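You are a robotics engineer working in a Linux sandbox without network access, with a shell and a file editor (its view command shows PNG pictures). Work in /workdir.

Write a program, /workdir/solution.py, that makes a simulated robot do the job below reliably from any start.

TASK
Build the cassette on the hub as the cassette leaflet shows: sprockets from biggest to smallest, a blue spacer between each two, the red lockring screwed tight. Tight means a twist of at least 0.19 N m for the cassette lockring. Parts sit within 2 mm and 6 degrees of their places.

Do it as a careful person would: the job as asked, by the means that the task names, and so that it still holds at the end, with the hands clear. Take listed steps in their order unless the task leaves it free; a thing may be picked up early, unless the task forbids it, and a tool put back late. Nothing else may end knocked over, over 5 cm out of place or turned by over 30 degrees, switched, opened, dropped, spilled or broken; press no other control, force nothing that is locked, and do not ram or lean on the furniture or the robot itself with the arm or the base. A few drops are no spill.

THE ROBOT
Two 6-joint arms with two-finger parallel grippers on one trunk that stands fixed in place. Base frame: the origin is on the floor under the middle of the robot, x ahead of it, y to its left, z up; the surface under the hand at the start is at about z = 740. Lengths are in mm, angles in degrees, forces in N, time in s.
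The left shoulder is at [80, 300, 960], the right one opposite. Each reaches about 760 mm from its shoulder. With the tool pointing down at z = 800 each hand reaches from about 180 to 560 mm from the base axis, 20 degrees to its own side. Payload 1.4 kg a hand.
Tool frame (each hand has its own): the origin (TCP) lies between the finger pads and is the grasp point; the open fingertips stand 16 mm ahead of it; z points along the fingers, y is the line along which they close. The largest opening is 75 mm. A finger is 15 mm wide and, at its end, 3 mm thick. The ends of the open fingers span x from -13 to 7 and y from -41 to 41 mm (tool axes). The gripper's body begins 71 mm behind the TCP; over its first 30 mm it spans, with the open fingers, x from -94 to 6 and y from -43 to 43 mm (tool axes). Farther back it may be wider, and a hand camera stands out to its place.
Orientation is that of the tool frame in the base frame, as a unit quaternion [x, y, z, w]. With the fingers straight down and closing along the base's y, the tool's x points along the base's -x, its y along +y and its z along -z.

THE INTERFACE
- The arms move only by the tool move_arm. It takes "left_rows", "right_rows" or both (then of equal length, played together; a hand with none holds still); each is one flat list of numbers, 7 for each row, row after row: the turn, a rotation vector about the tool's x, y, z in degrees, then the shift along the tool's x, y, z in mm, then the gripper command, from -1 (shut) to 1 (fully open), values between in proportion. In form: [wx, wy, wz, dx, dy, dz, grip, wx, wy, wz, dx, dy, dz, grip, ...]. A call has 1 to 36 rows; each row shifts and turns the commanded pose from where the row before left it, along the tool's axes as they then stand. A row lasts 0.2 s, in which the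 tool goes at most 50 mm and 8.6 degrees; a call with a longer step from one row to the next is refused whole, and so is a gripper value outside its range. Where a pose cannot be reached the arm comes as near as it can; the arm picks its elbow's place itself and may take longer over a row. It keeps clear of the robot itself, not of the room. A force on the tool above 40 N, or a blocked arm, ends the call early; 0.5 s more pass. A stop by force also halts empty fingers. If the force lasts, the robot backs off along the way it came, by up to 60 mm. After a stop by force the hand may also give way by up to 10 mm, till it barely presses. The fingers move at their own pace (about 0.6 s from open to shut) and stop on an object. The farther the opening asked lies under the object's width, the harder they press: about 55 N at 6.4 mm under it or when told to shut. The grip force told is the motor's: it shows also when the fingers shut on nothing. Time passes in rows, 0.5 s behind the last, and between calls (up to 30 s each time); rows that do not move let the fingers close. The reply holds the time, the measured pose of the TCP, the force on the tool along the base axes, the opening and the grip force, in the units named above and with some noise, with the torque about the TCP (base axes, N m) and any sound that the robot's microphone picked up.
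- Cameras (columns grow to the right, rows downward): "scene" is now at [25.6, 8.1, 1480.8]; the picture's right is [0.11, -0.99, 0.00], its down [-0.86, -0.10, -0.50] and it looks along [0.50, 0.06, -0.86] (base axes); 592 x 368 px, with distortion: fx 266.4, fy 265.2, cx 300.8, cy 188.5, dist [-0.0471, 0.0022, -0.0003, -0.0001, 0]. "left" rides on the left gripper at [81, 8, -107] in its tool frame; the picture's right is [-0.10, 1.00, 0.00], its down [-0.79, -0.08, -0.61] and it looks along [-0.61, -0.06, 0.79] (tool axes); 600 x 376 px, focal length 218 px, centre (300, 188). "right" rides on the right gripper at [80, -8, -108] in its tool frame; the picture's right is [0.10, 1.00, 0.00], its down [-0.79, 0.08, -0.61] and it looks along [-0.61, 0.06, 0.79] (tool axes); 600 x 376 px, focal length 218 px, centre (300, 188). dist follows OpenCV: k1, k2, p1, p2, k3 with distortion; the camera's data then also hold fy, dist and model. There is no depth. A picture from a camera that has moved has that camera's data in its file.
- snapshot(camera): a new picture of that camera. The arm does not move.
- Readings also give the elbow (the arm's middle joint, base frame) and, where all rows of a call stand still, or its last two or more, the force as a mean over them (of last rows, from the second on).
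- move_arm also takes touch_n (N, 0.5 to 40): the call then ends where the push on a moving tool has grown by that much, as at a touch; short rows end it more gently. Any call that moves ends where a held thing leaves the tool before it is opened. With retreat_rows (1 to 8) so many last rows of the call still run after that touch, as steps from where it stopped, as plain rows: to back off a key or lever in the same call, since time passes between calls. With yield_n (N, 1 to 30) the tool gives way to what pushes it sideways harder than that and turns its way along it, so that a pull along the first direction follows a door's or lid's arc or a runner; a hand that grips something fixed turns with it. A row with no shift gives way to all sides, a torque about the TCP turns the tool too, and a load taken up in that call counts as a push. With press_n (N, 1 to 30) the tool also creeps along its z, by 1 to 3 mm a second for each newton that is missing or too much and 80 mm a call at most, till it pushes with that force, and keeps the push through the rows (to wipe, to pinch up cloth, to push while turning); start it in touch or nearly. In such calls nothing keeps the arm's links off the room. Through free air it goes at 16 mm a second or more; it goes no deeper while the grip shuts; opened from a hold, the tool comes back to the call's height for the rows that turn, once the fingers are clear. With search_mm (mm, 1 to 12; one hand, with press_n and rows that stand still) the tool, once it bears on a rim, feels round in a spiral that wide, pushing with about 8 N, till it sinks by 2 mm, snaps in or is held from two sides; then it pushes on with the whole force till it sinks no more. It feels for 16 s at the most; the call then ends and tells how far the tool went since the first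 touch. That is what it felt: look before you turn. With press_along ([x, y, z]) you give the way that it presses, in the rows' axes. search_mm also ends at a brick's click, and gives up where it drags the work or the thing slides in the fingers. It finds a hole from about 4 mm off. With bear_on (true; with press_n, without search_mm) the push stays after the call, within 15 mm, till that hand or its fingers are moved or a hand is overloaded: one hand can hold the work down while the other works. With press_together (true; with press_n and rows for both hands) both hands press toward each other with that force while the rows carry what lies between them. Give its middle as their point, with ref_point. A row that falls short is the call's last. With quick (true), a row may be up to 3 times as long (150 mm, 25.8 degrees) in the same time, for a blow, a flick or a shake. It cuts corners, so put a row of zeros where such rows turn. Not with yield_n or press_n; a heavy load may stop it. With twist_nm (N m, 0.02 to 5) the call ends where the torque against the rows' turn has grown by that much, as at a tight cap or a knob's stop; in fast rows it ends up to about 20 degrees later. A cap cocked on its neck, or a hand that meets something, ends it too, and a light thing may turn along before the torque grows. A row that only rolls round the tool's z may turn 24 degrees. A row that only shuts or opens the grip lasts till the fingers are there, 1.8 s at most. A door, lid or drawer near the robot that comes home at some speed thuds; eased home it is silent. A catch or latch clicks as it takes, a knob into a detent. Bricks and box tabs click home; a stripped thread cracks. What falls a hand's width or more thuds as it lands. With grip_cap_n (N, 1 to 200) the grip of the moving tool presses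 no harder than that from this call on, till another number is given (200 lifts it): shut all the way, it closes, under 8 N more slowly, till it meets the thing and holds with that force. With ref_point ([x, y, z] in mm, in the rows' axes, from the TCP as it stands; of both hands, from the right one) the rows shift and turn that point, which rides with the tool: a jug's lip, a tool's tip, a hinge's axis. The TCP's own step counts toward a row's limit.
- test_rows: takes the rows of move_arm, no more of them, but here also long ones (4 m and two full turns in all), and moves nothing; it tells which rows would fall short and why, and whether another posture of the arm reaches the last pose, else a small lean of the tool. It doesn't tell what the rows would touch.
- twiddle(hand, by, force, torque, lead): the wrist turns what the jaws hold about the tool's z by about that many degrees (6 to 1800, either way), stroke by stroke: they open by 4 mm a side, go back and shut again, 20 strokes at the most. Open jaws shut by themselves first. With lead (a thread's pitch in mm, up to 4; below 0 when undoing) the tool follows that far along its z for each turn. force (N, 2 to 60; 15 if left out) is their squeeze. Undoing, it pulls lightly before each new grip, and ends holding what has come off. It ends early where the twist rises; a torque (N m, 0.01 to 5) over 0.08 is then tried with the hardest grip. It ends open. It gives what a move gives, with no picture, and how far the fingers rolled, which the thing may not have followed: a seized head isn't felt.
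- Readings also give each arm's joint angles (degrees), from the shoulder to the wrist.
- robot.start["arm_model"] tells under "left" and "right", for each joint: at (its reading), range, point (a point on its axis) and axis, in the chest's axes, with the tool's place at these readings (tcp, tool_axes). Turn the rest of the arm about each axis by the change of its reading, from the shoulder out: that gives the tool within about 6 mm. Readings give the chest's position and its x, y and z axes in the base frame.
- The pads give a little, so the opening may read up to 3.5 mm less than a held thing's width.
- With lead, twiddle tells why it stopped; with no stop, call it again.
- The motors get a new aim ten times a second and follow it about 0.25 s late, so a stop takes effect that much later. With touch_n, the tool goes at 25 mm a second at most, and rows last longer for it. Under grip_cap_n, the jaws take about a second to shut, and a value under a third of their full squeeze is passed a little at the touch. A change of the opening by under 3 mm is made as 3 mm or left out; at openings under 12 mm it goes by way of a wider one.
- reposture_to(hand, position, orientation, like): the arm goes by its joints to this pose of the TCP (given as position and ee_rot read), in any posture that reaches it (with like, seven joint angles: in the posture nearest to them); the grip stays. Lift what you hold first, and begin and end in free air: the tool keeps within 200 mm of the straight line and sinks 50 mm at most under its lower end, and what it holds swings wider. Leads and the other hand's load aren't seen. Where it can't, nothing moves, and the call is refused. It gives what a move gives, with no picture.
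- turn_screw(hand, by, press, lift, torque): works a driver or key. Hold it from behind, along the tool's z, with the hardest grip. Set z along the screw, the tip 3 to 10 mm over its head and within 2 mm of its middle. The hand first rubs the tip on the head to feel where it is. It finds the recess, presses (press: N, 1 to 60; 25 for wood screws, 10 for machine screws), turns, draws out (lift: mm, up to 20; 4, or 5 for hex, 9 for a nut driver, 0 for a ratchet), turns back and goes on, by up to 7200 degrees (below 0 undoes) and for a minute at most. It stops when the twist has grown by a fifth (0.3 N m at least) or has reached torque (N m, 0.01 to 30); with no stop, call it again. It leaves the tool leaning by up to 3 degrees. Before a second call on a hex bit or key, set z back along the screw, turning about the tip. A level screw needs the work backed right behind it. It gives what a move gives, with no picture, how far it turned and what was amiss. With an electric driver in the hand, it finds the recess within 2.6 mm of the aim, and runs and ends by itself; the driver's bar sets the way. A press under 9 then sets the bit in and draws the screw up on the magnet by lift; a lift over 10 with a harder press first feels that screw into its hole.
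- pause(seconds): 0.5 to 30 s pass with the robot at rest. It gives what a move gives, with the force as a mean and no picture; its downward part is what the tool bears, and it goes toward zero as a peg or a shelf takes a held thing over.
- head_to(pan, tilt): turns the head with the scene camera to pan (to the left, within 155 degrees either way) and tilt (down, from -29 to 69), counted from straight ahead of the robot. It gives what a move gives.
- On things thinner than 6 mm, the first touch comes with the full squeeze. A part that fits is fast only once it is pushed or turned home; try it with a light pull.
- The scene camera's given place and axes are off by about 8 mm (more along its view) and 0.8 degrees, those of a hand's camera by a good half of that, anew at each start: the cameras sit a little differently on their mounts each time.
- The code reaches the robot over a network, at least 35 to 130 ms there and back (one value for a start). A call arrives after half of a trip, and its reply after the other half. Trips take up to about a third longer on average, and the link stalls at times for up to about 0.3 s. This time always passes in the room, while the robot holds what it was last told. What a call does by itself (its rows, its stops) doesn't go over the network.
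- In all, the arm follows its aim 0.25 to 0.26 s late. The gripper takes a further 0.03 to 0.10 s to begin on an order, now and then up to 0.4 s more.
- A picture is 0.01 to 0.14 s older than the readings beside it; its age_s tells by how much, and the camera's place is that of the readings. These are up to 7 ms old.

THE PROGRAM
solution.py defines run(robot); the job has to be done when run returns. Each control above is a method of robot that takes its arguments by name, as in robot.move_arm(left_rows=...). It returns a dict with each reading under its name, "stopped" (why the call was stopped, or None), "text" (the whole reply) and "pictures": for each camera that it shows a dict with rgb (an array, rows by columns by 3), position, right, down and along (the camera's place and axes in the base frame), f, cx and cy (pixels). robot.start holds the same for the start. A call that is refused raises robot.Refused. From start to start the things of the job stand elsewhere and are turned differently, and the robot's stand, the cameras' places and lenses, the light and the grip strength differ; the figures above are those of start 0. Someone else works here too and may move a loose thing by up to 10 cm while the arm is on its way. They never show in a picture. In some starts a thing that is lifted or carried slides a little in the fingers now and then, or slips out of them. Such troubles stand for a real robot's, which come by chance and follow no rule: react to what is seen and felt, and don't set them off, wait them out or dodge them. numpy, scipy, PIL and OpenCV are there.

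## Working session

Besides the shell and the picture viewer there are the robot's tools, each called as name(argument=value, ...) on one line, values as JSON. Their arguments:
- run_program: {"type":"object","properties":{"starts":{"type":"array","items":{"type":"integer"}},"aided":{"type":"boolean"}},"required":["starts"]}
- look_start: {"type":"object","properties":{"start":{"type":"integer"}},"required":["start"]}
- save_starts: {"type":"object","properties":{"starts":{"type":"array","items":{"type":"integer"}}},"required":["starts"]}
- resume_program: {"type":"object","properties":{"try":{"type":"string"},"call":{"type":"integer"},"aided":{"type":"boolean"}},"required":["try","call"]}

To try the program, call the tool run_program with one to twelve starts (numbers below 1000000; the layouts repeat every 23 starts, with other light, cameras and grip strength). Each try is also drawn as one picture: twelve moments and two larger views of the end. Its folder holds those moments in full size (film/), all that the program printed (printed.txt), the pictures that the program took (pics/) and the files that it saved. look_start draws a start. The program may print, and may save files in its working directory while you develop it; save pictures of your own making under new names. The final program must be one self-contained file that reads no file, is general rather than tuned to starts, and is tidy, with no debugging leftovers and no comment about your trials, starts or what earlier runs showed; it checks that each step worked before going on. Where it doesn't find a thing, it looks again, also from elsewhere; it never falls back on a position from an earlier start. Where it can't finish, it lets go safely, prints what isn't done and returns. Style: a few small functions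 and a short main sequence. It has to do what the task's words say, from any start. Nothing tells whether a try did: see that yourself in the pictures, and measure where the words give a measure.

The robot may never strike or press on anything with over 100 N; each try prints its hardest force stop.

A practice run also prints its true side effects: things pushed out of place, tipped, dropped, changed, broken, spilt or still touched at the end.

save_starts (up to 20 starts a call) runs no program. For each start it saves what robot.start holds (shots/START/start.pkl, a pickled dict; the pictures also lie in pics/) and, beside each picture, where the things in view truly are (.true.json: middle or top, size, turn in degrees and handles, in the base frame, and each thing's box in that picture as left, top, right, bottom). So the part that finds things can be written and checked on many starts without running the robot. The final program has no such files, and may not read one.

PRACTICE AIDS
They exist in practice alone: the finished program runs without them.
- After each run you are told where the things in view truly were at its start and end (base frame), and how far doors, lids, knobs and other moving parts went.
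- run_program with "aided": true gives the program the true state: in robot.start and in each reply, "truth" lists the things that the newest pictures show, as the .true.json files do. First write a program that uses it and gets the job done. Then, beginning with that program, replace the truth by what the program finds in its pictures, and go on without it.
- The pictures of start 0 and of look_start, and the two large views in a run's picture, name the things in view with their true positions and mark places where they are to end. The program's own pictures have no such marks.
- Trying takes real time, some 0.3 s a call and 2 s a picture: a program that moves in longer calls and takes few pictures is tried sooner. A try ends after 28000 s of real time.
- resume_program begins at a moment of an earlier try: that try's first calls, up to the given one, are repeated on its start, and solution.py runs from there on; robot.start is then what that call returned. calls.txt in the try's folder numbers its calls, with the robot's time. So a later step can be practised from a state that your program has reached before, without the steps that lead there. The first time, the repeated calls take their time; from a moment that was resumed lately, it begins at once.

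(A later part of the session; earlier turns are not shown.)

```bash
cd /workdir && ls && cat mk.sh && wc -l src/*
```

```text
arm.py
arm2.py
ba.py
base.py
bba.py
bfit.py
dev.py
e1.py
e2.py
e3.py
e4.py
ed.py
fr.py
geo.py
gfit.py
gfit2.py
ik.py
ins.py
kin.py
kp.py
lay.py
lg.sh
mk.sh
old
ov.py
pics
plan.py
res.py
rp.py
rr.sh
rs.py
runs
sheet.py
shots
sm.py
solution.py
src
start0
t.py
t10.py
t11.py
t2.py
t3.py
t4.py
t5.py
t6.py
t7.py
t8.py
t9.py
tr.py
v
x.py
zoom.py
cat src/[a-z]_*.py > solution.py && python3 -c "import ast;ast.parse(open('solution.py').read())"
   89 src/a_kin.py
  192 src/b_vision.py
   74 src/c_scene.py
   42 src/d_track.py
  151 src/e_arm.py
  197 src/f_bench.py
  464 src/g_task.py
   80 src/z_dev.py
 1289 total
```

```bash
cd /workdir && for f in src/a_* src/b_* src/c_*; do echo "#### $f"; cat $f; done
```

```text
#### src/a_kin.py
from collections import namedtuple
from itertools import islice, product

import cv2
import numpy as np
from scipy.spatial.transform import Rotation

X, Y, Z = np.eye(3)
inv, norm = np.linalg.inv, np.linalg.norm


# ---------------------------------------------------------------- frames

def turn(vector):
    """The 4x4 frame turned by a rotation vector in degrees."""
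    frame = np.eye(4)
    frame[:3, :3] = cv2.Rodrigues(np.radians(np.asarray(vector, float)))[0]
    return frame


def shift(x, y, z):
    frame = np.eye(4)
    frame[:3, 3] = x, y, z
    return frame


def nudge(six):
    return shift(*six[3:]) @ turn(six[:3])


def difference(a, b):
    """The turn and the shift that lead from frame a to frame b, in a's axes."""
    step = inv(a) @ b
    return np.r_[Rotation.from_matrix(step[:3, :3]).as_rotvec(degrees=True), step[:3, 3]]


def between(a, b, count):
    """Evenly spaced frames from after a up to b."""
    return [a @ nudge(difference(a, b) * (k + 1) / count) for k in range(count)]


# ---------------------------------------------------------------- arm kinematics

SIDE = {"left": 1, "right": -1}
LINKS = [(Z, (20, 0, 0)), (Y, (0, 0, 264)), (Y, (0, 0, 252.24)), (Y, (0, 0, 74)), (-X, (0, 0, 0)), (Z, (44, 0, 166.1))]
LIMITS = np.array([[-140, 140], [-88, 118], [12, 161], [-74.2, 101.8], [-88, 88], [-118, 118]])


def chain(hand, joints):
    """The frame in front of each joint, and last the tool's."""
    frames = [shift(60, 300 * SIDE[hand], 960)]
    for angle, (axis, link) in zip(joints, LINKS):
        frames.append(frames[-1] @ turn(axis * angle) @ shift(*link))
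    return frames


def joints_for(hand, tool):
    """The joint angles for a tool frame; the elbow's is negative by the missing reach."""
    wrist = (tool @ [-44, 0, -166.1, 1])[:3] - [60, 300 * SIDE[hand], 960]
    swing = np.arctan2(wrist[1], wrist[0])
    axes = (turn(-Z * np.degrees(swing)) @ tool)[:3, :3]
    dip = np.arctan2(-axes[2, 2], axes[0, 2])
    out, up = norm(wrist[:2]) - 20 - 74 * np.cos(dip), wrist[2] + 74 * np.sin(dip)
    upper, fore, span = 264, 252.24, np.hypot(out, up)
    elbow = np.arccos(np.clip((span ** 2 - upper ** 2 - fore ** 2) / (2 * upper * fore), -1, 1))
    shoulder = np.arctan2(out, up) - np.arctan2(fore * np.sin(elbow), upper + fore * np.cos(elbow))
    level = np.array([-np.sin(dip), 0, -np.cos(dip)])
    roll = np.arctan2(-level @ axes[:, 1], level @ axes[:, 0])
    joints = np.degrees([swing, shoulder, elbow, dip + np.pi / 2 - shoulder - elbow, np.arcsin(axes[1, 2]), roll])
    joints[2] -= max(0, span - upper - fore)
    return joints


def in_range(joints):
    """The joints brought into their ranges; an elbow that is too straight is bent without lowering the wrist."""
    bend = np.clip(LIMITS[2, 0] - joints[2], 0, LIMITS[2, 0])
    return (joints - bend * np.array([0, .5, 0, .5, 0, 0])).clip(*LIMITS.T)


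def read_tool(reply, hand):
    frame = shift(*reply[hand + "_position"])
    frame[:3, :3] = Rotation.from_quat(reply[hand + "_ee_rot"]).as_matrix()
    return frame


def camera_frame(picture):
    frame = shift(*picture["position"])
    frame[:3, :3] = Rotation.from_matrix(np.transpose([picture["right"], picture["down"], picture["along"]])).as_matrix()
    return frame
#### src/b_vision.py


# ---------------------------------------------------------------- edge models
# An edge model has a row for each point: its place, the edge's direction (the thing lies to the left,
# seen from above), the thing's half thickness there, and the thing's tone.

ANY, GREEN, BLUE, RED, LIGHT = range(5)


def edges(points, directions, tone=ANY, half=0.):
    directions = np.broadcast_to(directions, points.shape)
    return np.c_[points, directions / norm(directions, axis=1)[:, None], np.tile([half, tone], (len(points), 1))]


def polyline(corners, spacing, tone=ANY, half=0.):
    corners, lines = np.array(corners, float), []
    for a, b in zip(corners, corners[1:]):
        count = max(1, round(norm(b - a) / spacing))
        lines.append(edges(a + np.outer((np.arange(count) + .5) / count, b - a), b - a, tone, half))
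    return np.vstack(lines)


def rectangle(x, y, z, half_x, half_y, spacing, tone=ANY, half=0.):
    signs = (1, 1), (-1, 1), (-1, -1), (1, -1), (1, 1)
    return polyline([(x + a * half_x, y + b * half_y, z) for a, b in signs], spacing, tone, half)


def polar(radius, degrees):
    angle = np.radians(degrees)
    return np.stack([radius * np.cos(angle), radius * np.sin(angle), 0 * angle], -1)


def circle(centre, radius, count, tone=ANY, half=0.):
    angle = np.arange(count) * 360 / count
    return edges(centre + polar(radius, angle), polar(1, angle + 90), tone, half)


def hole(model):
    return model * [1, 1, 1, -1, -1, -1, 1, 1]


def ring_model(outer, inner, half, tone):
    return np.vstack([circle(0, outer, 48, tone, half), hole(circle(0, inner, 40, tone, half))])


def lockring_model():
    return np.vstack([circle(0, 21.1, 48, RED, 4.6), circle(Z * 4.6, 21.1, 24), hole(circle(Z * 4.6, 13.2, 32))])


def sprocket_model(teeth):
    pitch = 6.35 / np.sin(np.pi / teeth)
    flank, tooth = (a.ravel() for a in np.meshgrid([-.75, -.4, 0, .4, .75], np.arange(teeth)))
    outline = [polar(pitch - 4 + 7.2 * abs(t) ** 2.3, (tooth + .5 + t / 2) * 360 / teeth) for t in (flank, flank + .01)]
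    tabs = np.arange(9) * 40.
    model = [edges(outline[0], outline[1] - outline[0])]
    for radius, angle, way in (15.9, 0, -90), (16.8, 8, 0), (17.95, 20, -90), (16.8, 32, 180):
        model.append(edges(polar(radius, tabs + angle), polar(1, tabs + angle + way)))
    if teeth > 17:
        size = min(5.5, .67 * teeth - 9.5)
        model += [hole(circle(centre, size, 8)) for centre in polar(pitch / 2 + 9.85, tabs)]
    return np.vstack(model) + .9 * np.eye(8)[2]


def finger_model(hand):
    front = [(6, 37.3, 16), (6, 39.7, 16), (6, 44.4, -10.2), (7.5, 60.4, -52.3)]
    back = [(-6, 37.3, 16), (-12.55, 37.3, 10.3), (-39.4, 38.8, -20.15)]
    lines = [np.multiply(line, (1, side, 1)) for line in (front, back) for side in (1, -1)]
    lines += [[(7.5, -60.4, -52.3), (7.5, -60.4, -60.7), (-20, -60.4, -60.7)], [(7.5, 9, -62.44), (7.5, 28, -62.44)]]
    return np.vstack([polyline(np.multiply(line, (1, SIDE[hand], 1)), 2.5) for line in lines])


def place(frame, points):
    return points @ frame[:3, :3].T + frame[:3, 3]


def moved(frame, model):
    return np.c_[place(frame, model[:, :3]), model[:, 3:6] @ frame[:3, :3].T, model[:, 6:]]


# ---------------------------------------------------------------- fitting models to a picture

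Fit = namedtuple("Fit", "merit share nudge information")


def tones(rgb):
    """How green, blue, red and light each pixel is."""
    r, g, b = np.moveaxis(rgb, -1, 0)
    total = r + g + b + 30
    shares = (g - np.maximum(r, .9 * b)) / total * 25 - .4, (b - np.maximum(r, g)) / total * 12 - .9, (r - np.maximum(g, b)) / total * 8 - 1.2
    return [share.clip(0, 1) for share in shares] + [np.log(total)]


def slope(image):
    return (cv2.Sobel(image, -1, 1, 0) + 1j * cv2.Sobel(image, -1, 0, 1)) / 8


def spread_out(field, blur):
    """Blur a complex image so that a thin line keeps its height."""
    real, imaginary = (cv2.GaussianBlur(np.float32(part), (0, 0), blur) for part in (field.real, field.imag))
    return (real + 1j * imaginary) * float(2.5 * np.hypot(blur, 1))


class View:
    """A hand camera's picture. Pixels are complex numbers: column + 1j * row."""

    def __init__(self, picture):
        self.light = cv2.GaussianBlur(np.float32(picture["rgb"]) ** 2, (0, 0), .6)
        self.rgb = np.sqrt(self.light)
        self.focal, self.centre = picture["f"], complex(picture["cx"] - .5, picture["cy"] - .5)
        self.inside = np.pad(np.ones(np.subtract(self.rgb.shape[:2], 8), bool), 4)
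        colour = slope(self.rgb)
        fields = [(colour ** 2).sum(-1) / ((abs(colour) ** 2).sum(-1) + 40) / 3] + [slope(t) for t in tones(self.rgb)]
        self.fields = {blur: np.stack([spread_out(field, blur) for field in fields]) for blur in (6, 3, 1.5, .7)}

    def pixel(self, points):
        return self.centre + self.focal * (points[..., 0] + 1j * points[..., 1]) / np.maximum(points[..., 2], 5)

    def index(self, pixels):
        rows, columns = self.inside.shape
        return (pixels.imag + .5).astype(int).clip(0, rows - 1), (pixels.real + .5).astype(int).clip(0, columns - 1)

    def project(self, model, frame):
        """The visible edge points: pixels, inward normals, their motion for a nudge of the frame, tones."""
        points, eye = model[:, :3].copy(), inv(frame)[:3, 3]
        outward = np.cross(model[:, 3:6], Z)
        points[:, 2] += model[:, 6] * np.sign(((points - eye) * outward).sum(1) * (eye[2] - points[:, 2]))
        seen = place(frame, points)
        pixels = self.pixel(seen)
        along = self.pixel(place(frame, points + .01 * model[:, 3:6])) - pixels
        normals = -1j * np.exp(1j * np.angle(along)) * np.where(eye[2] < points[:, 2], -1, 1)
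        motion = np.stack([self.pixel(place(frame @ nudge(step), points)) - pixels for step in np.eye(6) * .01]) * 100
        visible = np.flatnonzero((seen[:, 2] > 20) & self.inside[self.index(pixels)])
        return pixels[visible], normals[visible], motion[:, visible], model[visible, 7].astype(int)

    def nearest_edges(self, pixels, normals, tone, reach):
        """How far along each normal the best edge lies, and its strength from 0 to 1."""
        steps = np.arange(-reach - 1, reach + 1.01, .5)
        probes = pixels[:, None] + normals[:, None] * steps
        profile = cv2.remap(self.light, np.float32(probes.real), np.float32(probes.imag), cv2.INTER_CUBIC, borderMode=cv2.BORDER_REPLICATE)
        rise = norm(profile[:, 2:] - profile[:, :-2], axis=-1) / np.sqrt(4 * abs(profile).mean((1, 2))[:, None] + 100)
        before, at, after, steps = rise[:, :-2], rise[:, 1:-1], rise[:, 2:], steps[2:-2]
        agreement = self.agreement(probes[:, 2:-2], normals[:, None], tone[:, None], 1.5).clip(0)
        peaks = np.where((at >= before) & (at >= after), at, 0)
        best = np.arange(len(pixels)), (np.sqrt(peaks) * agreement * np.exp(-.5 * (steps / reach) ** 2)).argmax(1)
        offset = steps[best[1]] + (.25 * (before - after) / np.minimum(before - 2 * at + after, -1e-6))[best].clip(-.5, .5)
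        return offset, (peaks[best] / 12).clip(0, 1) * (agreement[best] * 4).clip(0, 1)

    def agreement(self, pixels, normals, tone, blur):
        return (self.fields[blur][(tone, *self.index(pixels))] * np.where(tone == ANY, normals ** 2, normals).conj()).real

    def guesses(self, model, frame, spread):
        """Promising nudges of the frame, from a random search that goes from blurred to sharp edges."""
        pixels, normals, motion, tone = self.project(model, frame)
        random, stiffness = np.random.default_rng(0), inv(spread)
        metric = (motion @ motion.conj().T).real / max(1, len(pixels))

        def score(nudges, blur):
            fit = self.agreement(pixels + nudges @ motion, normals, tone, blur).clip(-1, 1).sum(-1) / max(1, len(pixels))
            return fit - .004 * (nudges @ stiffness * nudges).sum(-1)

        blurs = [blur for blur in self.fields if blur < 1 + .5 * np.sqrt(np.trace(metric @ spread))]
        pool = random.multivariate_normal(np.zeros(6), 2 * spread, 1500 * len(blurs))
        pool = pool[np.argsort(-score(pool, blurs[0]))[:24]]
        for blur in np.repeat(blurs, 4):
            steps = random.multivariate_normal(np.zeros(6), inv(4 * stiffness + 5 * metric / blur ** 2), (len(pool), 25))
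            steps[:, 0] = 0
            pool += steps[np.arange(len(pool)), score(pool[:, None] + steps, blur).argmax(1)]
        return [np.zeros(6), *pool[np.argsort(-score(pool, blurs[-1]))[:6]]]

    def refine(self, model, frame, spread, guess):
        """Pull the model onto the nearest edges. Bright things look swollen, which must not count as nearness."""
        stiffness = inv(spread)
        for reach in 4, 3, 2, 2, 1.5:
            pixels, normals, motion, tone = self.project(model, frame @ nudge(guess))
            if len(pixels) < 8:
                return Fit(-np.inf, 0, guess, np.zeros((6, 6)))
            offset, strength = self.nearest_edges(pixels, normals, tone, reach)
            across, step, swell = (motion * normals.conj()).real, np.zeros(6), 0
            for _ in range(4):
                weight = strength / (1 + ((offset - swell - step @ across) / (.4 * reach)) ** 2) ** 2
                mean = weight / (weight.sum() + 1)
                pull = (across - (across @ mean)[:, None]) * weight * 10 / (1 + weight.sum() / 60)
                step = np.linalg.solve(pull @ across.T + stiffness, pull @ offset - stiffness @ guess)
                swell = np.clip((offset - step @ across) @ mean, -.4, .4)
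            guess = guess + step
        share = weight.sum() / (len(pixels) + 10)
        return Fit(share - .003 * guess @ stiffness @ guess, share, guess, pull @ across.T)

    def fit(self, model, frame, spread):
        """Fit a model that is expected at frame (in the camera's frame), give or take the covariance spread."""
        fits = [self.refine(model, frame, spread, guess) for guess in self.guesses(model, frame, spread)]
        return max(fits, key=lambda fit: fit.merit)
#### src/c_scene.py


# ---------------------------------------------------------------- the kit
# Places are given in the board's frame: x away from the robot, y to the left, z as in the base frame.

TABLE_TOP, BOARD_TOP, LEAFLETS = 740, 752, 120
SLOTS = {28: 0, 25: 248, 23: -459, 21: -218, 19: 126, 17: -336}
PEGS = {15: 175.3, 14: 267.3, 13: 85.2}
SPACER_PEGS = [(x, -244 - 75 * k) for x in (-151, -76) for k in range(4)]
ALL_PEGS = np.array(SPACER_PEGS + [(-113.7, y) for y in (4, *PEGS.values())])
MAT = (-76.5, -114, BOARD_TOP, 106.25, 421.75)
LABELS = [(-29.15, y) for y in SLOTS.values()] + [(-163.8, y) for y in PEGS.values()]
BOARD = np.vstack([rectangle(*MAT, 10, GREEN)]
                  + [hole(rectangle(x, y, BOARD_TOP + .3, 9.1, 17.1, 6.5, GREEN)) for x, y in LABELS]
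                  + [circle((x, y, 765.5), 15.85, 16, LIGHT) for x, y in SPACER_PEGS])
HUB_PLACE = shift(-126.1, -114.7, 0)
SEAT, SPLINE_TOP, THREAD_TOP, ABOVE_HUB = 848.5, 886.7, 894.9, 920
HUB_OUTLINE = [(787, 12), (790, 27), (840, 12), (842.5, 27), (SEAT, 20.5), (SPLINE_TOP, 16.8), (THREAD_TOP, 12.1), (899, 4.6)]
HUB = np.vstack([rectangle(0, 0, 762.2, 47.5, 59.1, 6, half=8.8), circle(Z * 789.1, 26.8, 40, half=1.6),
                 circle(Z * 841.1, 26.8, 48, half=1.3), circle(Z * 890.5, 12.05, 48, half=4.3),
                 hole(circle(Z * 896.6, 4.7, 16, LIGHT, -1.75))])


def in_box(points, middle, half, margin):
    return (abs(points - middle) < np.add(half, margin)).all(-1)


def in_hub(points, outline, margin):
    """Which points (hub frame) lie in a body of revolution, given as (top, radius) from the bottom up."""
    tops, radii = np.transpose(outline)
    height, distance = points[..., 2:], norm(points[..., :2], axis=-1, keepdims=True)
    return ((height < tops + margin) & (height > np.r_[0, tops[:-1]] - abs(margin)) & (distance < radii + margin)).any(-1)


def in_hand(points, opening, margin):
    """Which points (tool frame) lie in the fingers, the gripper's body or its camera."""
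    x, y, z = points[..., 0], abs(points[..., 1]), points[..., 2]
    heights = -62, -52, -10, 10, 16
    fingers = ((abs(z + 23) < 39 + margin) & (x < 6.5 + margin) & (x > np.interp(z, heights, (-80, -70, -31, -13, -6)) - margin)
               & (y > opening / 2 - margin) & (y < opening / 2 + np.interp(z, heights, (23, 23, 7, 3.5, 2.4)) + margin))
    boxes = ((-43, 0, -78), (51, max(50, opening / 2 + 24), 17)), ((-44, 0, -145), (38, 38, 55)), ((55, 0, -118), (55, 32, 27))
    return fingers | np.any([in_box(points, *box, margin) for box in boxes], 0)


def hand_points(opening):
    """Points spread over the hand, in the tool's frame."""
    grid = np.stack(np.meshgrid(np.arange(-93, 111, 12.6), np.linspace(-1, 1, 9) * max(49, opening / 2 + 23), np.arange(-63, -200, -14.)), -1).reshape(-1, 3)
    outline = [(6, 23, -62), (6, 7, -10), (6, 1, 16), (-6, 1, 16), (-39, 1, -20), (-80, 10, -55), (-94, 23, -62)]
    finger = polyline(np.add(outline, (0, opening / 2, 0)), 4)[:, :3]
    return np.vstack([grid[in_hand(grid, opening, 0)], finger, finger * (1, -1, 1)])


def scene_pixels(picture, points):
    axes = np.array([picture["right"], picture["down"], picture["along"]])
    seen = (points - picture["position"]) @ axes.T
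    flat = (seen[..., :2] / np.maximum(seen[..., 2:], 1)).clip(-2, 2)
    k1, k2 = picture.get("dist", (0, 0))[:2]
    square = (flat ** 2).sum(-1, keepdims=True)
    focal = picture["f"], picture.get("fy", picture["f"])
    return np.float32(flat * (1 + k1 * square + k2 * square ** 2) * focal + (picture["cx"] - .5, picture["cy"] - .5))


def find_board(picture):
    """The board's frame in the base frame, from the green mat in a scene picture, and how well it matches."""
    green = tones(cv2.GaussianBlur(np.float32(picture["rgb"]), (0, 0), .7))[0]
    grid = np.stack(np.meshgrid(np.arange(100, 850, 4.), np.arange(-800, 800, 4.), BOARD_TOP, indexing="ij"), -1)[:, :, 0]
    template = np.pad(np.pad(np.full((47, 205), .1, np.float32), 3, constant_values=1), 3, constant_values=-1)
    found = []
    for yaw in np.arange(-30, 30.1, .5):
        points = place(turn(Z * yaw), grid)
        match = cv2.matchTemplate(cv2.remap(green, scene_pixels(picture, points), None, cv2.INTER_LINEAR), template, cv2.TM_CCORR)
        x, y, _ = points[tuple(np.add(np.unravel_index(match.argmax(), match.shape), np.array(template.shape) // 2))]
        found.append((shift(x, y, 0) @ turn(Z * yaw) @ shift(-MAT[0], -MAT[1], 0), match.max() / template.clip(0).sum()))
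    return max(found, key=lambda entry: entry[1])
```

```bash
cd /workdir && for f in src/d_* src/e_* src/f_*; do echo "#### $f"; cat $f; done
```

```text
#### src/d_track.py


# ---------------------------------------------------------------- keeping track of things

class Belief:
    """A Kalman filter over named blocks of numbers."""

    def __init__(self):
        self.mean, self.covariance, self.blocks = np.zeros(0), np.zeros((0, 0)), {}

    def __getitem__(self, name):
        return self.mean[self.blocks[name]]

    def forget(self, name, sigma, keep=0.):
        """Let a block go back toward zero, give or take sigma."""
        if name not in self.blocks:
            self.blocks[name] = len(self.mean) + np.arange(len(sigma))
            self.mean, self.covariance = np.pad(self.mean, (0, len(sigma))), np.pad(self.covariance, (0, len(sigma)))
        scale = np.ones(len(self.mean))
        scale[self.blocks[name]] = keep
        self.mean *= scale
        self.covariance *= np.outer(scale, scale)
        self.loosen(name, np.multiply(sigma, np.sqrt(1 - keep ** 2)))

    def loosen(self, name, sigma):
        self.covariance[self.blocks[name], self.blocks[name]] += np.square(sigma)

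    def match(self, view, model, frame_of, enough):
        """Fit a model expected at frame_of() and learn from it if enough of its edges are there."""
        frame, slopes = frame_of(), np.zeros((6, len(self.mean)))
        for i in range(len(self.mean)):
            self.mean[i] += .001
            slopes[:, i] = difference(frame, frame_of()) / .001
            self.mean[i] -= .001
        spread = slopes @ self.covariance @ slopes.T + np.diag([1e-5] * 3 + [.01] * 3)
        fit = view.fit(model, frame, spread)
        if fit.share >= enough:
            gain = self.covariance @ slopes.T @ inv(spread)
            self.mean += gain @ fit.nudge
            self.covariance -= gain @ (spread - inv(inv(spread) + fit.information)) @ gain.T
            self.covariance = (self.covariance + self.covariance.T) / 2
        return fit
#### src/e_arm.py


# ---------------------------------------------------------------- one arm

class Trouble(Exception):
    """A step did not work."""


PLAY = np.array([.2, .08, .1, .15, .2, .2])
FRICTION = np.array([.25, .65, .35, .5, .35, .35])
STIFFNESS = np.array([1400, 1400, 1400, 175, 175, 175])


def loads(hand, joints):
    """What the error of each joint's reading may depend on: nothing, gravity, its direction, the angle."""
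    frames = chain(hand, joints)
    centres = np.array([frame[:3, 3] for frame in frames[1:6]] + [place(frames[6], np.array([-30, 0, -100]))])
    masses = np.array([0, 1, .8, .4, 0, .8])
    torque = [np.cross(Z, masses[i:] @ (centres[i:] - frames[i][:3, 3])) @ frames[i][:3, :3] @ axis for i, (axis, _) in enumerate(LINKS)]
    torque = np.divide(torque, (800, 800, 500, 150, 60, 30))
    return np.array([np.ones(6), torque, np.tanh(15 * torque), joints / 90])


class Arm:
    """Moves a hand in the board's frame, allowing for joint friction and for the errors of its readings."""

    def __init__(self, robot, hand, belief, board):
        self.robot, self.hand, self.belief = robot, hand, belief
        self.shoulder = inv(board) @ chain(hand, [])[0]
        self.command = read_tool(robot.start, hand)
        self.mount = self.given_mount = inv(self.command) @ camera_frame(robot.start["pictures"][hand])
        self.joints = joints_for(hand, self.command)
        self.lead = np.array([FRICTION, -FRICTION])
        self.weight = 0
        self.asked = self.opening = robot.start[hand + "_gripper_width"]
        belief.forget((hand, "base"), [.5, .5, 1, 15, 15, 3])
        belief.forget((hand, "joints"), np.repeat([1.5, .5, .15, .4], 6))
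        belief.forget((hand, "tip"), [.4, .4, .4, 1.5, 1.5, 2])
        belief.forget((hand, "play"), PLAY)
        self.note(self.command)

    def note(self, reading):
        joints = joints_for(self.hand, reading)
        self.belief.forget((self.hand, "play"), PLAY, .97 * np.exp(-abs(joints - self.joints) / (.5, 8, 8, 8, 2, 2)))
        self.joints, self.loads = joints, loads(self.hand, joints)

    def base(self):
        return self.shoulder @ nudge(self.belief[self.hand, "base"]) @ inv(chain(self.hand, [])[0])

    def errors(self, load):
        return (self.belief[self.hand, "joints"].reshape(4, 6) * load).sum(0) + self.belief[self.hand, "play"]

    def tool(self, joints=None):
        """Where the tool truly is, now or at these joint readings."""
        true = self.joints + self.errors(self.loads) if joints is None else joints + self.errors(loads(self.hand, joints))
        return self.base() @ chain(self.hand, true)[-1] @ nudge(self.belief[self.hand, "tip"])

    def camera(self):
        return self.tool() @ self.mount

    def solve(self, tool):
        """The joint readings at which the tool truly is there."""
        true = joints_for(self.hand, inv(self.base()) @ tool @ inv(nudge(self.belief[self.hand, "tip"])))
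        return true - self.errors(loads(self.hand, true))

    def give(self, joints, force):
        """How far the joints give under a downward force on the tool."""
        frames = chain(self.hand, joints)
        torques = [np.cross((frames[-1] - frame)[:3, 3], Z * force) @ frame[:3, :3] @ axis for frame, (axis, _) in zip(frames, LINKS)]
        return torques / STIFFNESS

    def bearing(self, tool, force):
        """The joints to ask for so that the tool, held at this pose, pushes upward with a force."""
        joints = self.solve(tool)
        return joints + self.give(joints, force)

    def slack(self, *tools):
        """How many degrees these poses stay inside the joints' ranges."""
        joints = np.array([self.solve(tool) for tool in tools])
        return np.minimum((joints - LIMITS[:, 0]) * (1, 1, .4, 1, 1, 1), LIMITS[:, 1] - joints).min()

    def send(self, aims, **options):
        rows = []
        for aim in aims:
            step = difference(self.command, aim)
            for frame in between(self.command, aim, int(max(norm(step[:3]) / 8.5, norm(step[3:]) / 49)) + 1):
                rows.append([*difference(self.command, frame), min(1, self.asked / 37.5 - 1)])
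                self.command = frame
        for first in range(0, len(rows), 36):
            self.reply = self.robot.move_arm(**{self.hand + "_rows": np.ravel(rows[first:first + 36]).tolist()}, **options)
            self.note(read_tool(self.reply, self.hand))
            halt = self.reply["stopped"] or "out of reach" * ("out of reach" in self.reply["text"])
            for arm in self, self.other:
                arm.opening = self.reply[arm.hand + "_gripper_width"]
                if halt and (arm is self or arm.hand + " hand" in halt):
                    arm.command = read_tool(self.reply, arm.hand)
            if halt:
                raise Trouble(f"the {self.hand} arm's move ended early ({halt})")

    def follow(self, path, free=True, **options):
        """Go through these joint readings, each joint commanded ahead by what its friction takes."""
        aims, way = [], np.zeros(6)
        for last, joints in zip([self.joints, *path], path):
            way = (way + (joints - last) / .1).clip(-1, 1)
            lead = self.lead.mean(0) + way * (self.lead[0] - self.lead[1]) / 2
            aims.append(chain(self.hand, in_range(joints + lead + self.give(joints, self.weight)))[-1])
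        self.send(aims, **options)
        if free and self.joints[2] > 35:
            self.lead += [way == 1, way == -1] * (path[-1] - self.joints).clip(-.4, .4) * .4
            self.lead = self.lead.clip([FRICTION - .5, -FRICTION - .5], [FRICTION + .5, .5 - FRICTION])

    def glide(self, tool, pace=8, **options):
        """Move the tool in a straight line, so many millimetres a row."""
        step = difference(self.tool(), tool)
        count = int(max(norm(step[3:]), 3 * norm(step[:3])) / pace) + 1
        self.follow([self.solve(frame) for frame in between(self.tool(), tool, count)], **options)

    def settle(self, tool, tolerance=1.2):
        for _ in range(4):
            if norm(difference(self.tool(), tool) * (.4, .4, .4, 1, 1, 1)) < tolerance:
                break
            self.glide(tool)
            if norm(difference(self.tool(), tool)[3:]) > 12:
                raise Trouble(f"the {self.hand} hand is held up")

    def grip(self, opening, force=100):
        self.asked = opening
        self.follow([self.joints] * 2, grip_cap_n=force)

    def let_go(self, gap):
        """Stop pushing, then open the fingers by a gap."""
        self.weight = 0
        self.follow([self.joints])
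        self.grip(min(75, self.opening + gap))

    def lift(self, height):
        self.glide(shift(0, 0, height) @ self.tool(), free=False)

    def snapshot(self):
        picture = self.robot.snapshot(camera=self.hand)["pictures"][self.hand]
        self.note(camera_frame(picture) @ inv(self.given_mount))
        return picture

    def find_mount(self, pictures):
        """Place the camera on the hand by the open fingers, which stand still in all its pictures."""
        view = View(dict(pictures[0], rgb=np.mean([picture["rgb"] for picture in pictures], 0)))
        frames = [shift(0, 0, depth) @ inv(self.given_mount) for depth in range(-40, 41, 10)]
        fits = [view.fit(finger_model(self.hand), frame, np.diag([.3] * 3 + [25] * 3)) for frame in frames]
        fit, frame = max(zip(fits, frames), key=lambda pair: pair[0].share)
        self.mount = inv(frame @ nudge(fit.nudge))
        return fit.share > .45
#### src/f_bench.py


# ---------------------------------------------------------------- the parts and the bench

class Part:
    """A sprocket, a spacer or the lockring. Its frame has z along its axis."""

    def __init__(self, name, model, radius, half, home, teeth=0):
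        self.name, self.model, self.radius, self.half, self.teeth = name, model, radius, half, teeth
        self.home, self.frame, self.holder, self.tried = home, home, None, []
        self.wide = teeth in SLOTS
        self.width, self.depth = (radius - 15, 12) if self.wide else (2 * radius, 5.5)
        self.opening = min(75, self.width + 16)

    def contains(self, points, margin):
        distance = norm(points[..., :2], axis=-1)
        return (abs(points[..., 2]) < self.half + margin) & (distance < self.radius + margin) & (distance > (13 if self.half > 2 else 16) - margin)


def sprocket(teeth):
    radius = 6.35 / np.sin(np.pi / teeth) + 3.2
    if teeth in SLOTS:
        home = shift(0, SLOTS[teeth], 751.3 + radius) @ turn(Y * -90) @ turn(Z * 186.7)
    else:
        home = shift(-113.7, PEGS[teeth], 763) @ turn(Z * (7 * teeth - 90))
    return Part(f"{teeth}-tooth sprocket", sprocket_model(teeth), radius, .9, home, teeth)


def cassette():
    """The sprockets, the spacers and the lockring in the leaflet's order."""
    spacers = [Part(f"spacer {k + 1}", ring_model(21.8, 18.25, 1.325, BLUE), 21.7, 1.325, shift(x, y, 763)) for k, (x, y) in enumerate(SPACER_PEGS)]
    sprockets = [sprocket(teeth) for teeth in sorted([*SLOTS, *PEGS], reverse=True)]
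    lockring = Part("lockring", lockring_model(), 21.1, 4.5, shift(-113.7, 4, 760.8))
    spacers[-1].depth = sprockets[-1].depth = 3.5
    return [part for pair in zip(sprockets, spacers + [lockring]) for part in pair]


def pointing(point, heading, tilt):
    """The tool at a point, its fingers tilted from straight down toward the heading."""
    return shift(*point) @ turn(Z * heading) @ turn(Y * (180 - tilt))


def best(options):
    """The choice of the cheapest of (cost, choice) pairs."""
    cost, choice = min(options, key=lambda option: option[0], default=(np.inf, None))
    if cost > 1000:
        raise Trouble("no hand reaches there")
    return choice


def heading_of(vector):
    return np.degrees(np.arctan2(vector[1], vector[0]))


SLIP = np.array([2.5, 7, 2.5, 2.5, .7, 2])
NUDGED = np.array([2, 2, 3, 2, 2, 1])


class Bench:
    """What is known of the board, the hub, the parts and both arms."""

    def __init__(self, robot, board):
        self.belief = Belief()
        self.arms = {hand: Arm(robot, hand, self.belief, board) for hand in SIDE}
        self.waiting, self.stack, self.part = cassette(), [], None
        self.hub_model = HUB
        left, right = self.arms.values()
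        left.other, right.other = right, left
        self.belief.forget("hub", [2, 4, 4])
        self.belief.forget("part", np.ones(6))

    def hub(self, z=0):
        yaw, x, y = self.belief["hub"]
        return HUB_PLACE @ shift(x, y, z) @ turn(Z * yaw)

    def stack_top(self):
        return SEAT + sum(2 * part.half for part in self.stack)

    def rest(self):
        """The height at which the part in work lies on top of the hub if it doesn't go on."""
        return self.part.half + (THREAD_TOP if self.part is self.waiting[-1] else SPLINE_TOP)

    def stack_up(self):
        """Count the part in work as seated; from now on its edges show where the hub is."""
        seat = shift(0, 0, self.stack_top() + self.part.half) @ turn(Z * heading_of((inv(self.hub()) @ self.pose())[:, 0]))
        self.hub_model = np.vstack([self.hub_model, moved(seat, self.part.model)])
        self.stack.append(self.waiting.pop(0))
        self.part = None

    def pose(self):
        """The frame of the part in work."""
        part = self.part
        error = nudge(self.belief["part"])
        return part.holder.tool() @ error @ part.frame if part.holder else part.frame @ error

    def expect(self, part, frame, sigma, holder=None):
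        self.part, part.holder, part.frame = part, holder, inv(holder.tool()) @ frame if holder else frame
        self.belief.forget("part", sigma)
        for arm in self.arms.values():
            arm.weight = (part.radius ** 2 - 17 ** 2) / 2500 * (arm is holder)

    def solid(self, points, margin, arms):
        """Which points lie in the hub, its jig, the slots, the pegs, the waiting parts or these arms' hands."""
        tops = SEAT + np.cumsum([2 * part.half for part in self.stack])
        outline = sorted(HUB_OUTLINE + [(top, part.radius) for top, part in zip(tops, self.stack)])
        local = place(inv(self.hub()), points)
        hit = in_hub(local, outline, margin) | in_box(local, (0, 0, 762), (47.5, 59, 9), margin)
        for y in SLOTS.values():
            hit |= in_box(points, (0, y, 760), (10.8, 38, 8), margin)
        for part in self.waiting:
            if part is not self.part:
                hit |= part.contains(place(inv(part.frame), points), max(margin, .5))
        if margin > 0:
            low = points[..., 2] < 765.5 + margin
            hit[low] |= (norm(points[low][:, None, :2] - ALL_PEGS, axis=-1) < 16 + min(margin, 2)).any(-1)
            hit |= points[..., 0] > LEAFLETS
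        for arm in arms:
            hit |= in_hand(place(inv(arm.tool()), points), arm.opening, max(margin, 1))
        return hit

    def visible(self, arm, model, frame):
        """Those edges of a thing that nothing known hides from this hand's camera."""
        points = place(frame, model[:, :3] + np.outer(abs(model[:, 6]), Z))
        sight = arm.camera()[:3, 3] - points
        rays = points[:, None] + sight[:, None] * np.linspace(.1, .85, 130)[:, None] ** 2
        hidden = self.solid(rays, -1, self.arms.values())
        if self.part and model is not self.part.model:
            hidden |= self.part.contains(place(inv(self.pose()), rays), .5)
        return model[~hidden.any(1)]

    def match(self, arm, view, model, frame_of, enough):
        fit = self.belief.match(view, self.visible(arm, model, frame_of()), lambda: inv(arm.camera()) @ frame_of(), enough)
        return fit.share >= enough

    def look(self, arm, picture=None):
        """Take a picture, and place the hand by the board and the hub in it."""
        view = View(picture or arm.snapshot())
        view.shows_board = self.match(arm, view, BOARD, lambda: np.eye(4), .22)
        self.belief.loosen("hub", [.2, .4, .4])
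        view.shows_hub = self.match(arm, view, self.hub_model, self.hub, .25)
        return view

    def see(self, arm):
        """Look for the part in work where it is expected, then less and less strictly."""
        view = self.look(arm)
        for doubt, enough in (.25, .45), (1, .42), (2, .3 if self.part.teeth else .25):
            self.belief.loosen("part", doubt * (SLIP if self.part.holder else NUDGED))
            if self.match(arm, view, self.part.model, self.pose, enough):
                return True
        return False

    def clear(self, arm, tool, margin, grasping=False):
        """Whether the hand, with what it holds, has this much room at a pose."""
        part = self.part
        points = hand_points(part.opening if grasping else max(arm.opening, arm.asked))
        if part and part.holder is arm:
            points = np.vstack([points, place(part.frame, part.model[:, :3])])
        wrist = arm.base() @ chain(arm.hand, joints_for(arm.hand, inv(arm.base()) @ tool))[3]
        points = np.vstack([place(tool, points), place(wrist, np.array(list(product((-38, 0, 38), repeat=3))))])
        floor = np.where(in_box(points[:, :2], MAT[:2], MAT[3:], 4), BOARD_TOP, TABLE_TOP)
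        if grasping:
            return not ((points[:, 2] < floor) | self.solid(points, margin, ())).any()
        if part and not part.holder and part.contains(place(inv(self.pose()), points), margin).any():
            return False
        return not ((points[:, 2] < floor + margin) | self.solid(points, margin, [arm.other])).any()

    def travel(self, arm, tool):
        """Go to a pose in an arch that is as low as the things in the way allow."""
        start, goal, ends = arm.joints, arm.solve(tool), np.array([arm.tool()[:3, 3], tool[:3, 3]])
        for room, rise in product((20, 8, 0), range(0, 201, 20)):
            path = []
            for time in np.linspace(0, 1, int(max(abs(goal - start) / (3.5, 3.5, 3.5, 6, 6, 7)) + rise / 12) + 4)[1:]:
                share, arch = time ** 2 * (3 - 2 * time), np.sin(np.pi * time)
                frame = arm.tool(start + share * (goal - start))
                frame[:3, 3] = (1 - share, share) @ ends + Z * rise * arch
                path.append(in_range(arm.solve(frame)))
                if not self.clear(arm, arm.tool(path[-1]), 2 + min(room, abs(goal - start).max()) * arch ** 2):
                    break
            else:
                log('  travel', arm.hand[0], 'rise', rise, len(path))
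                return arm.follow(path)
        raise Trouble(f"the {arm.hand} hand has no free way")

    def facing(self, arm, point, tilt, swing=0):
        """The tool at a point, tilted away from its shoulder."""
        return pointing(point, heading_of(point - arm.shoulder[:3, 3]) + swing, tilt)

    def park(self, arm):
        tool = self.facing(arm, place(arm.shoulder, np.array([275, 70 * SIDE[arm.hand], -20])), 15)
        if norm(difference(arm.tool(), tool)) > 20:
            self.travel(arm, tool)

    def watch(self, arm, point):
        """Bring a hand's camera as near to a point as is good for seeing it."""
        poses = (self.facing(arm, point + Z * 75, tilt, SIDE[arm.hand] * -20) @ shift(40 + back, 0, -15 - back)
                 for back, tilt in product(range(0, 150, 20), range(0, 50, 5)))
        self.travel(arm, best((rank, pose) for rank, pose in enumerate(poses) if arm.slack(pose) > 3 and self.clear(arm, pose, 8)))
```

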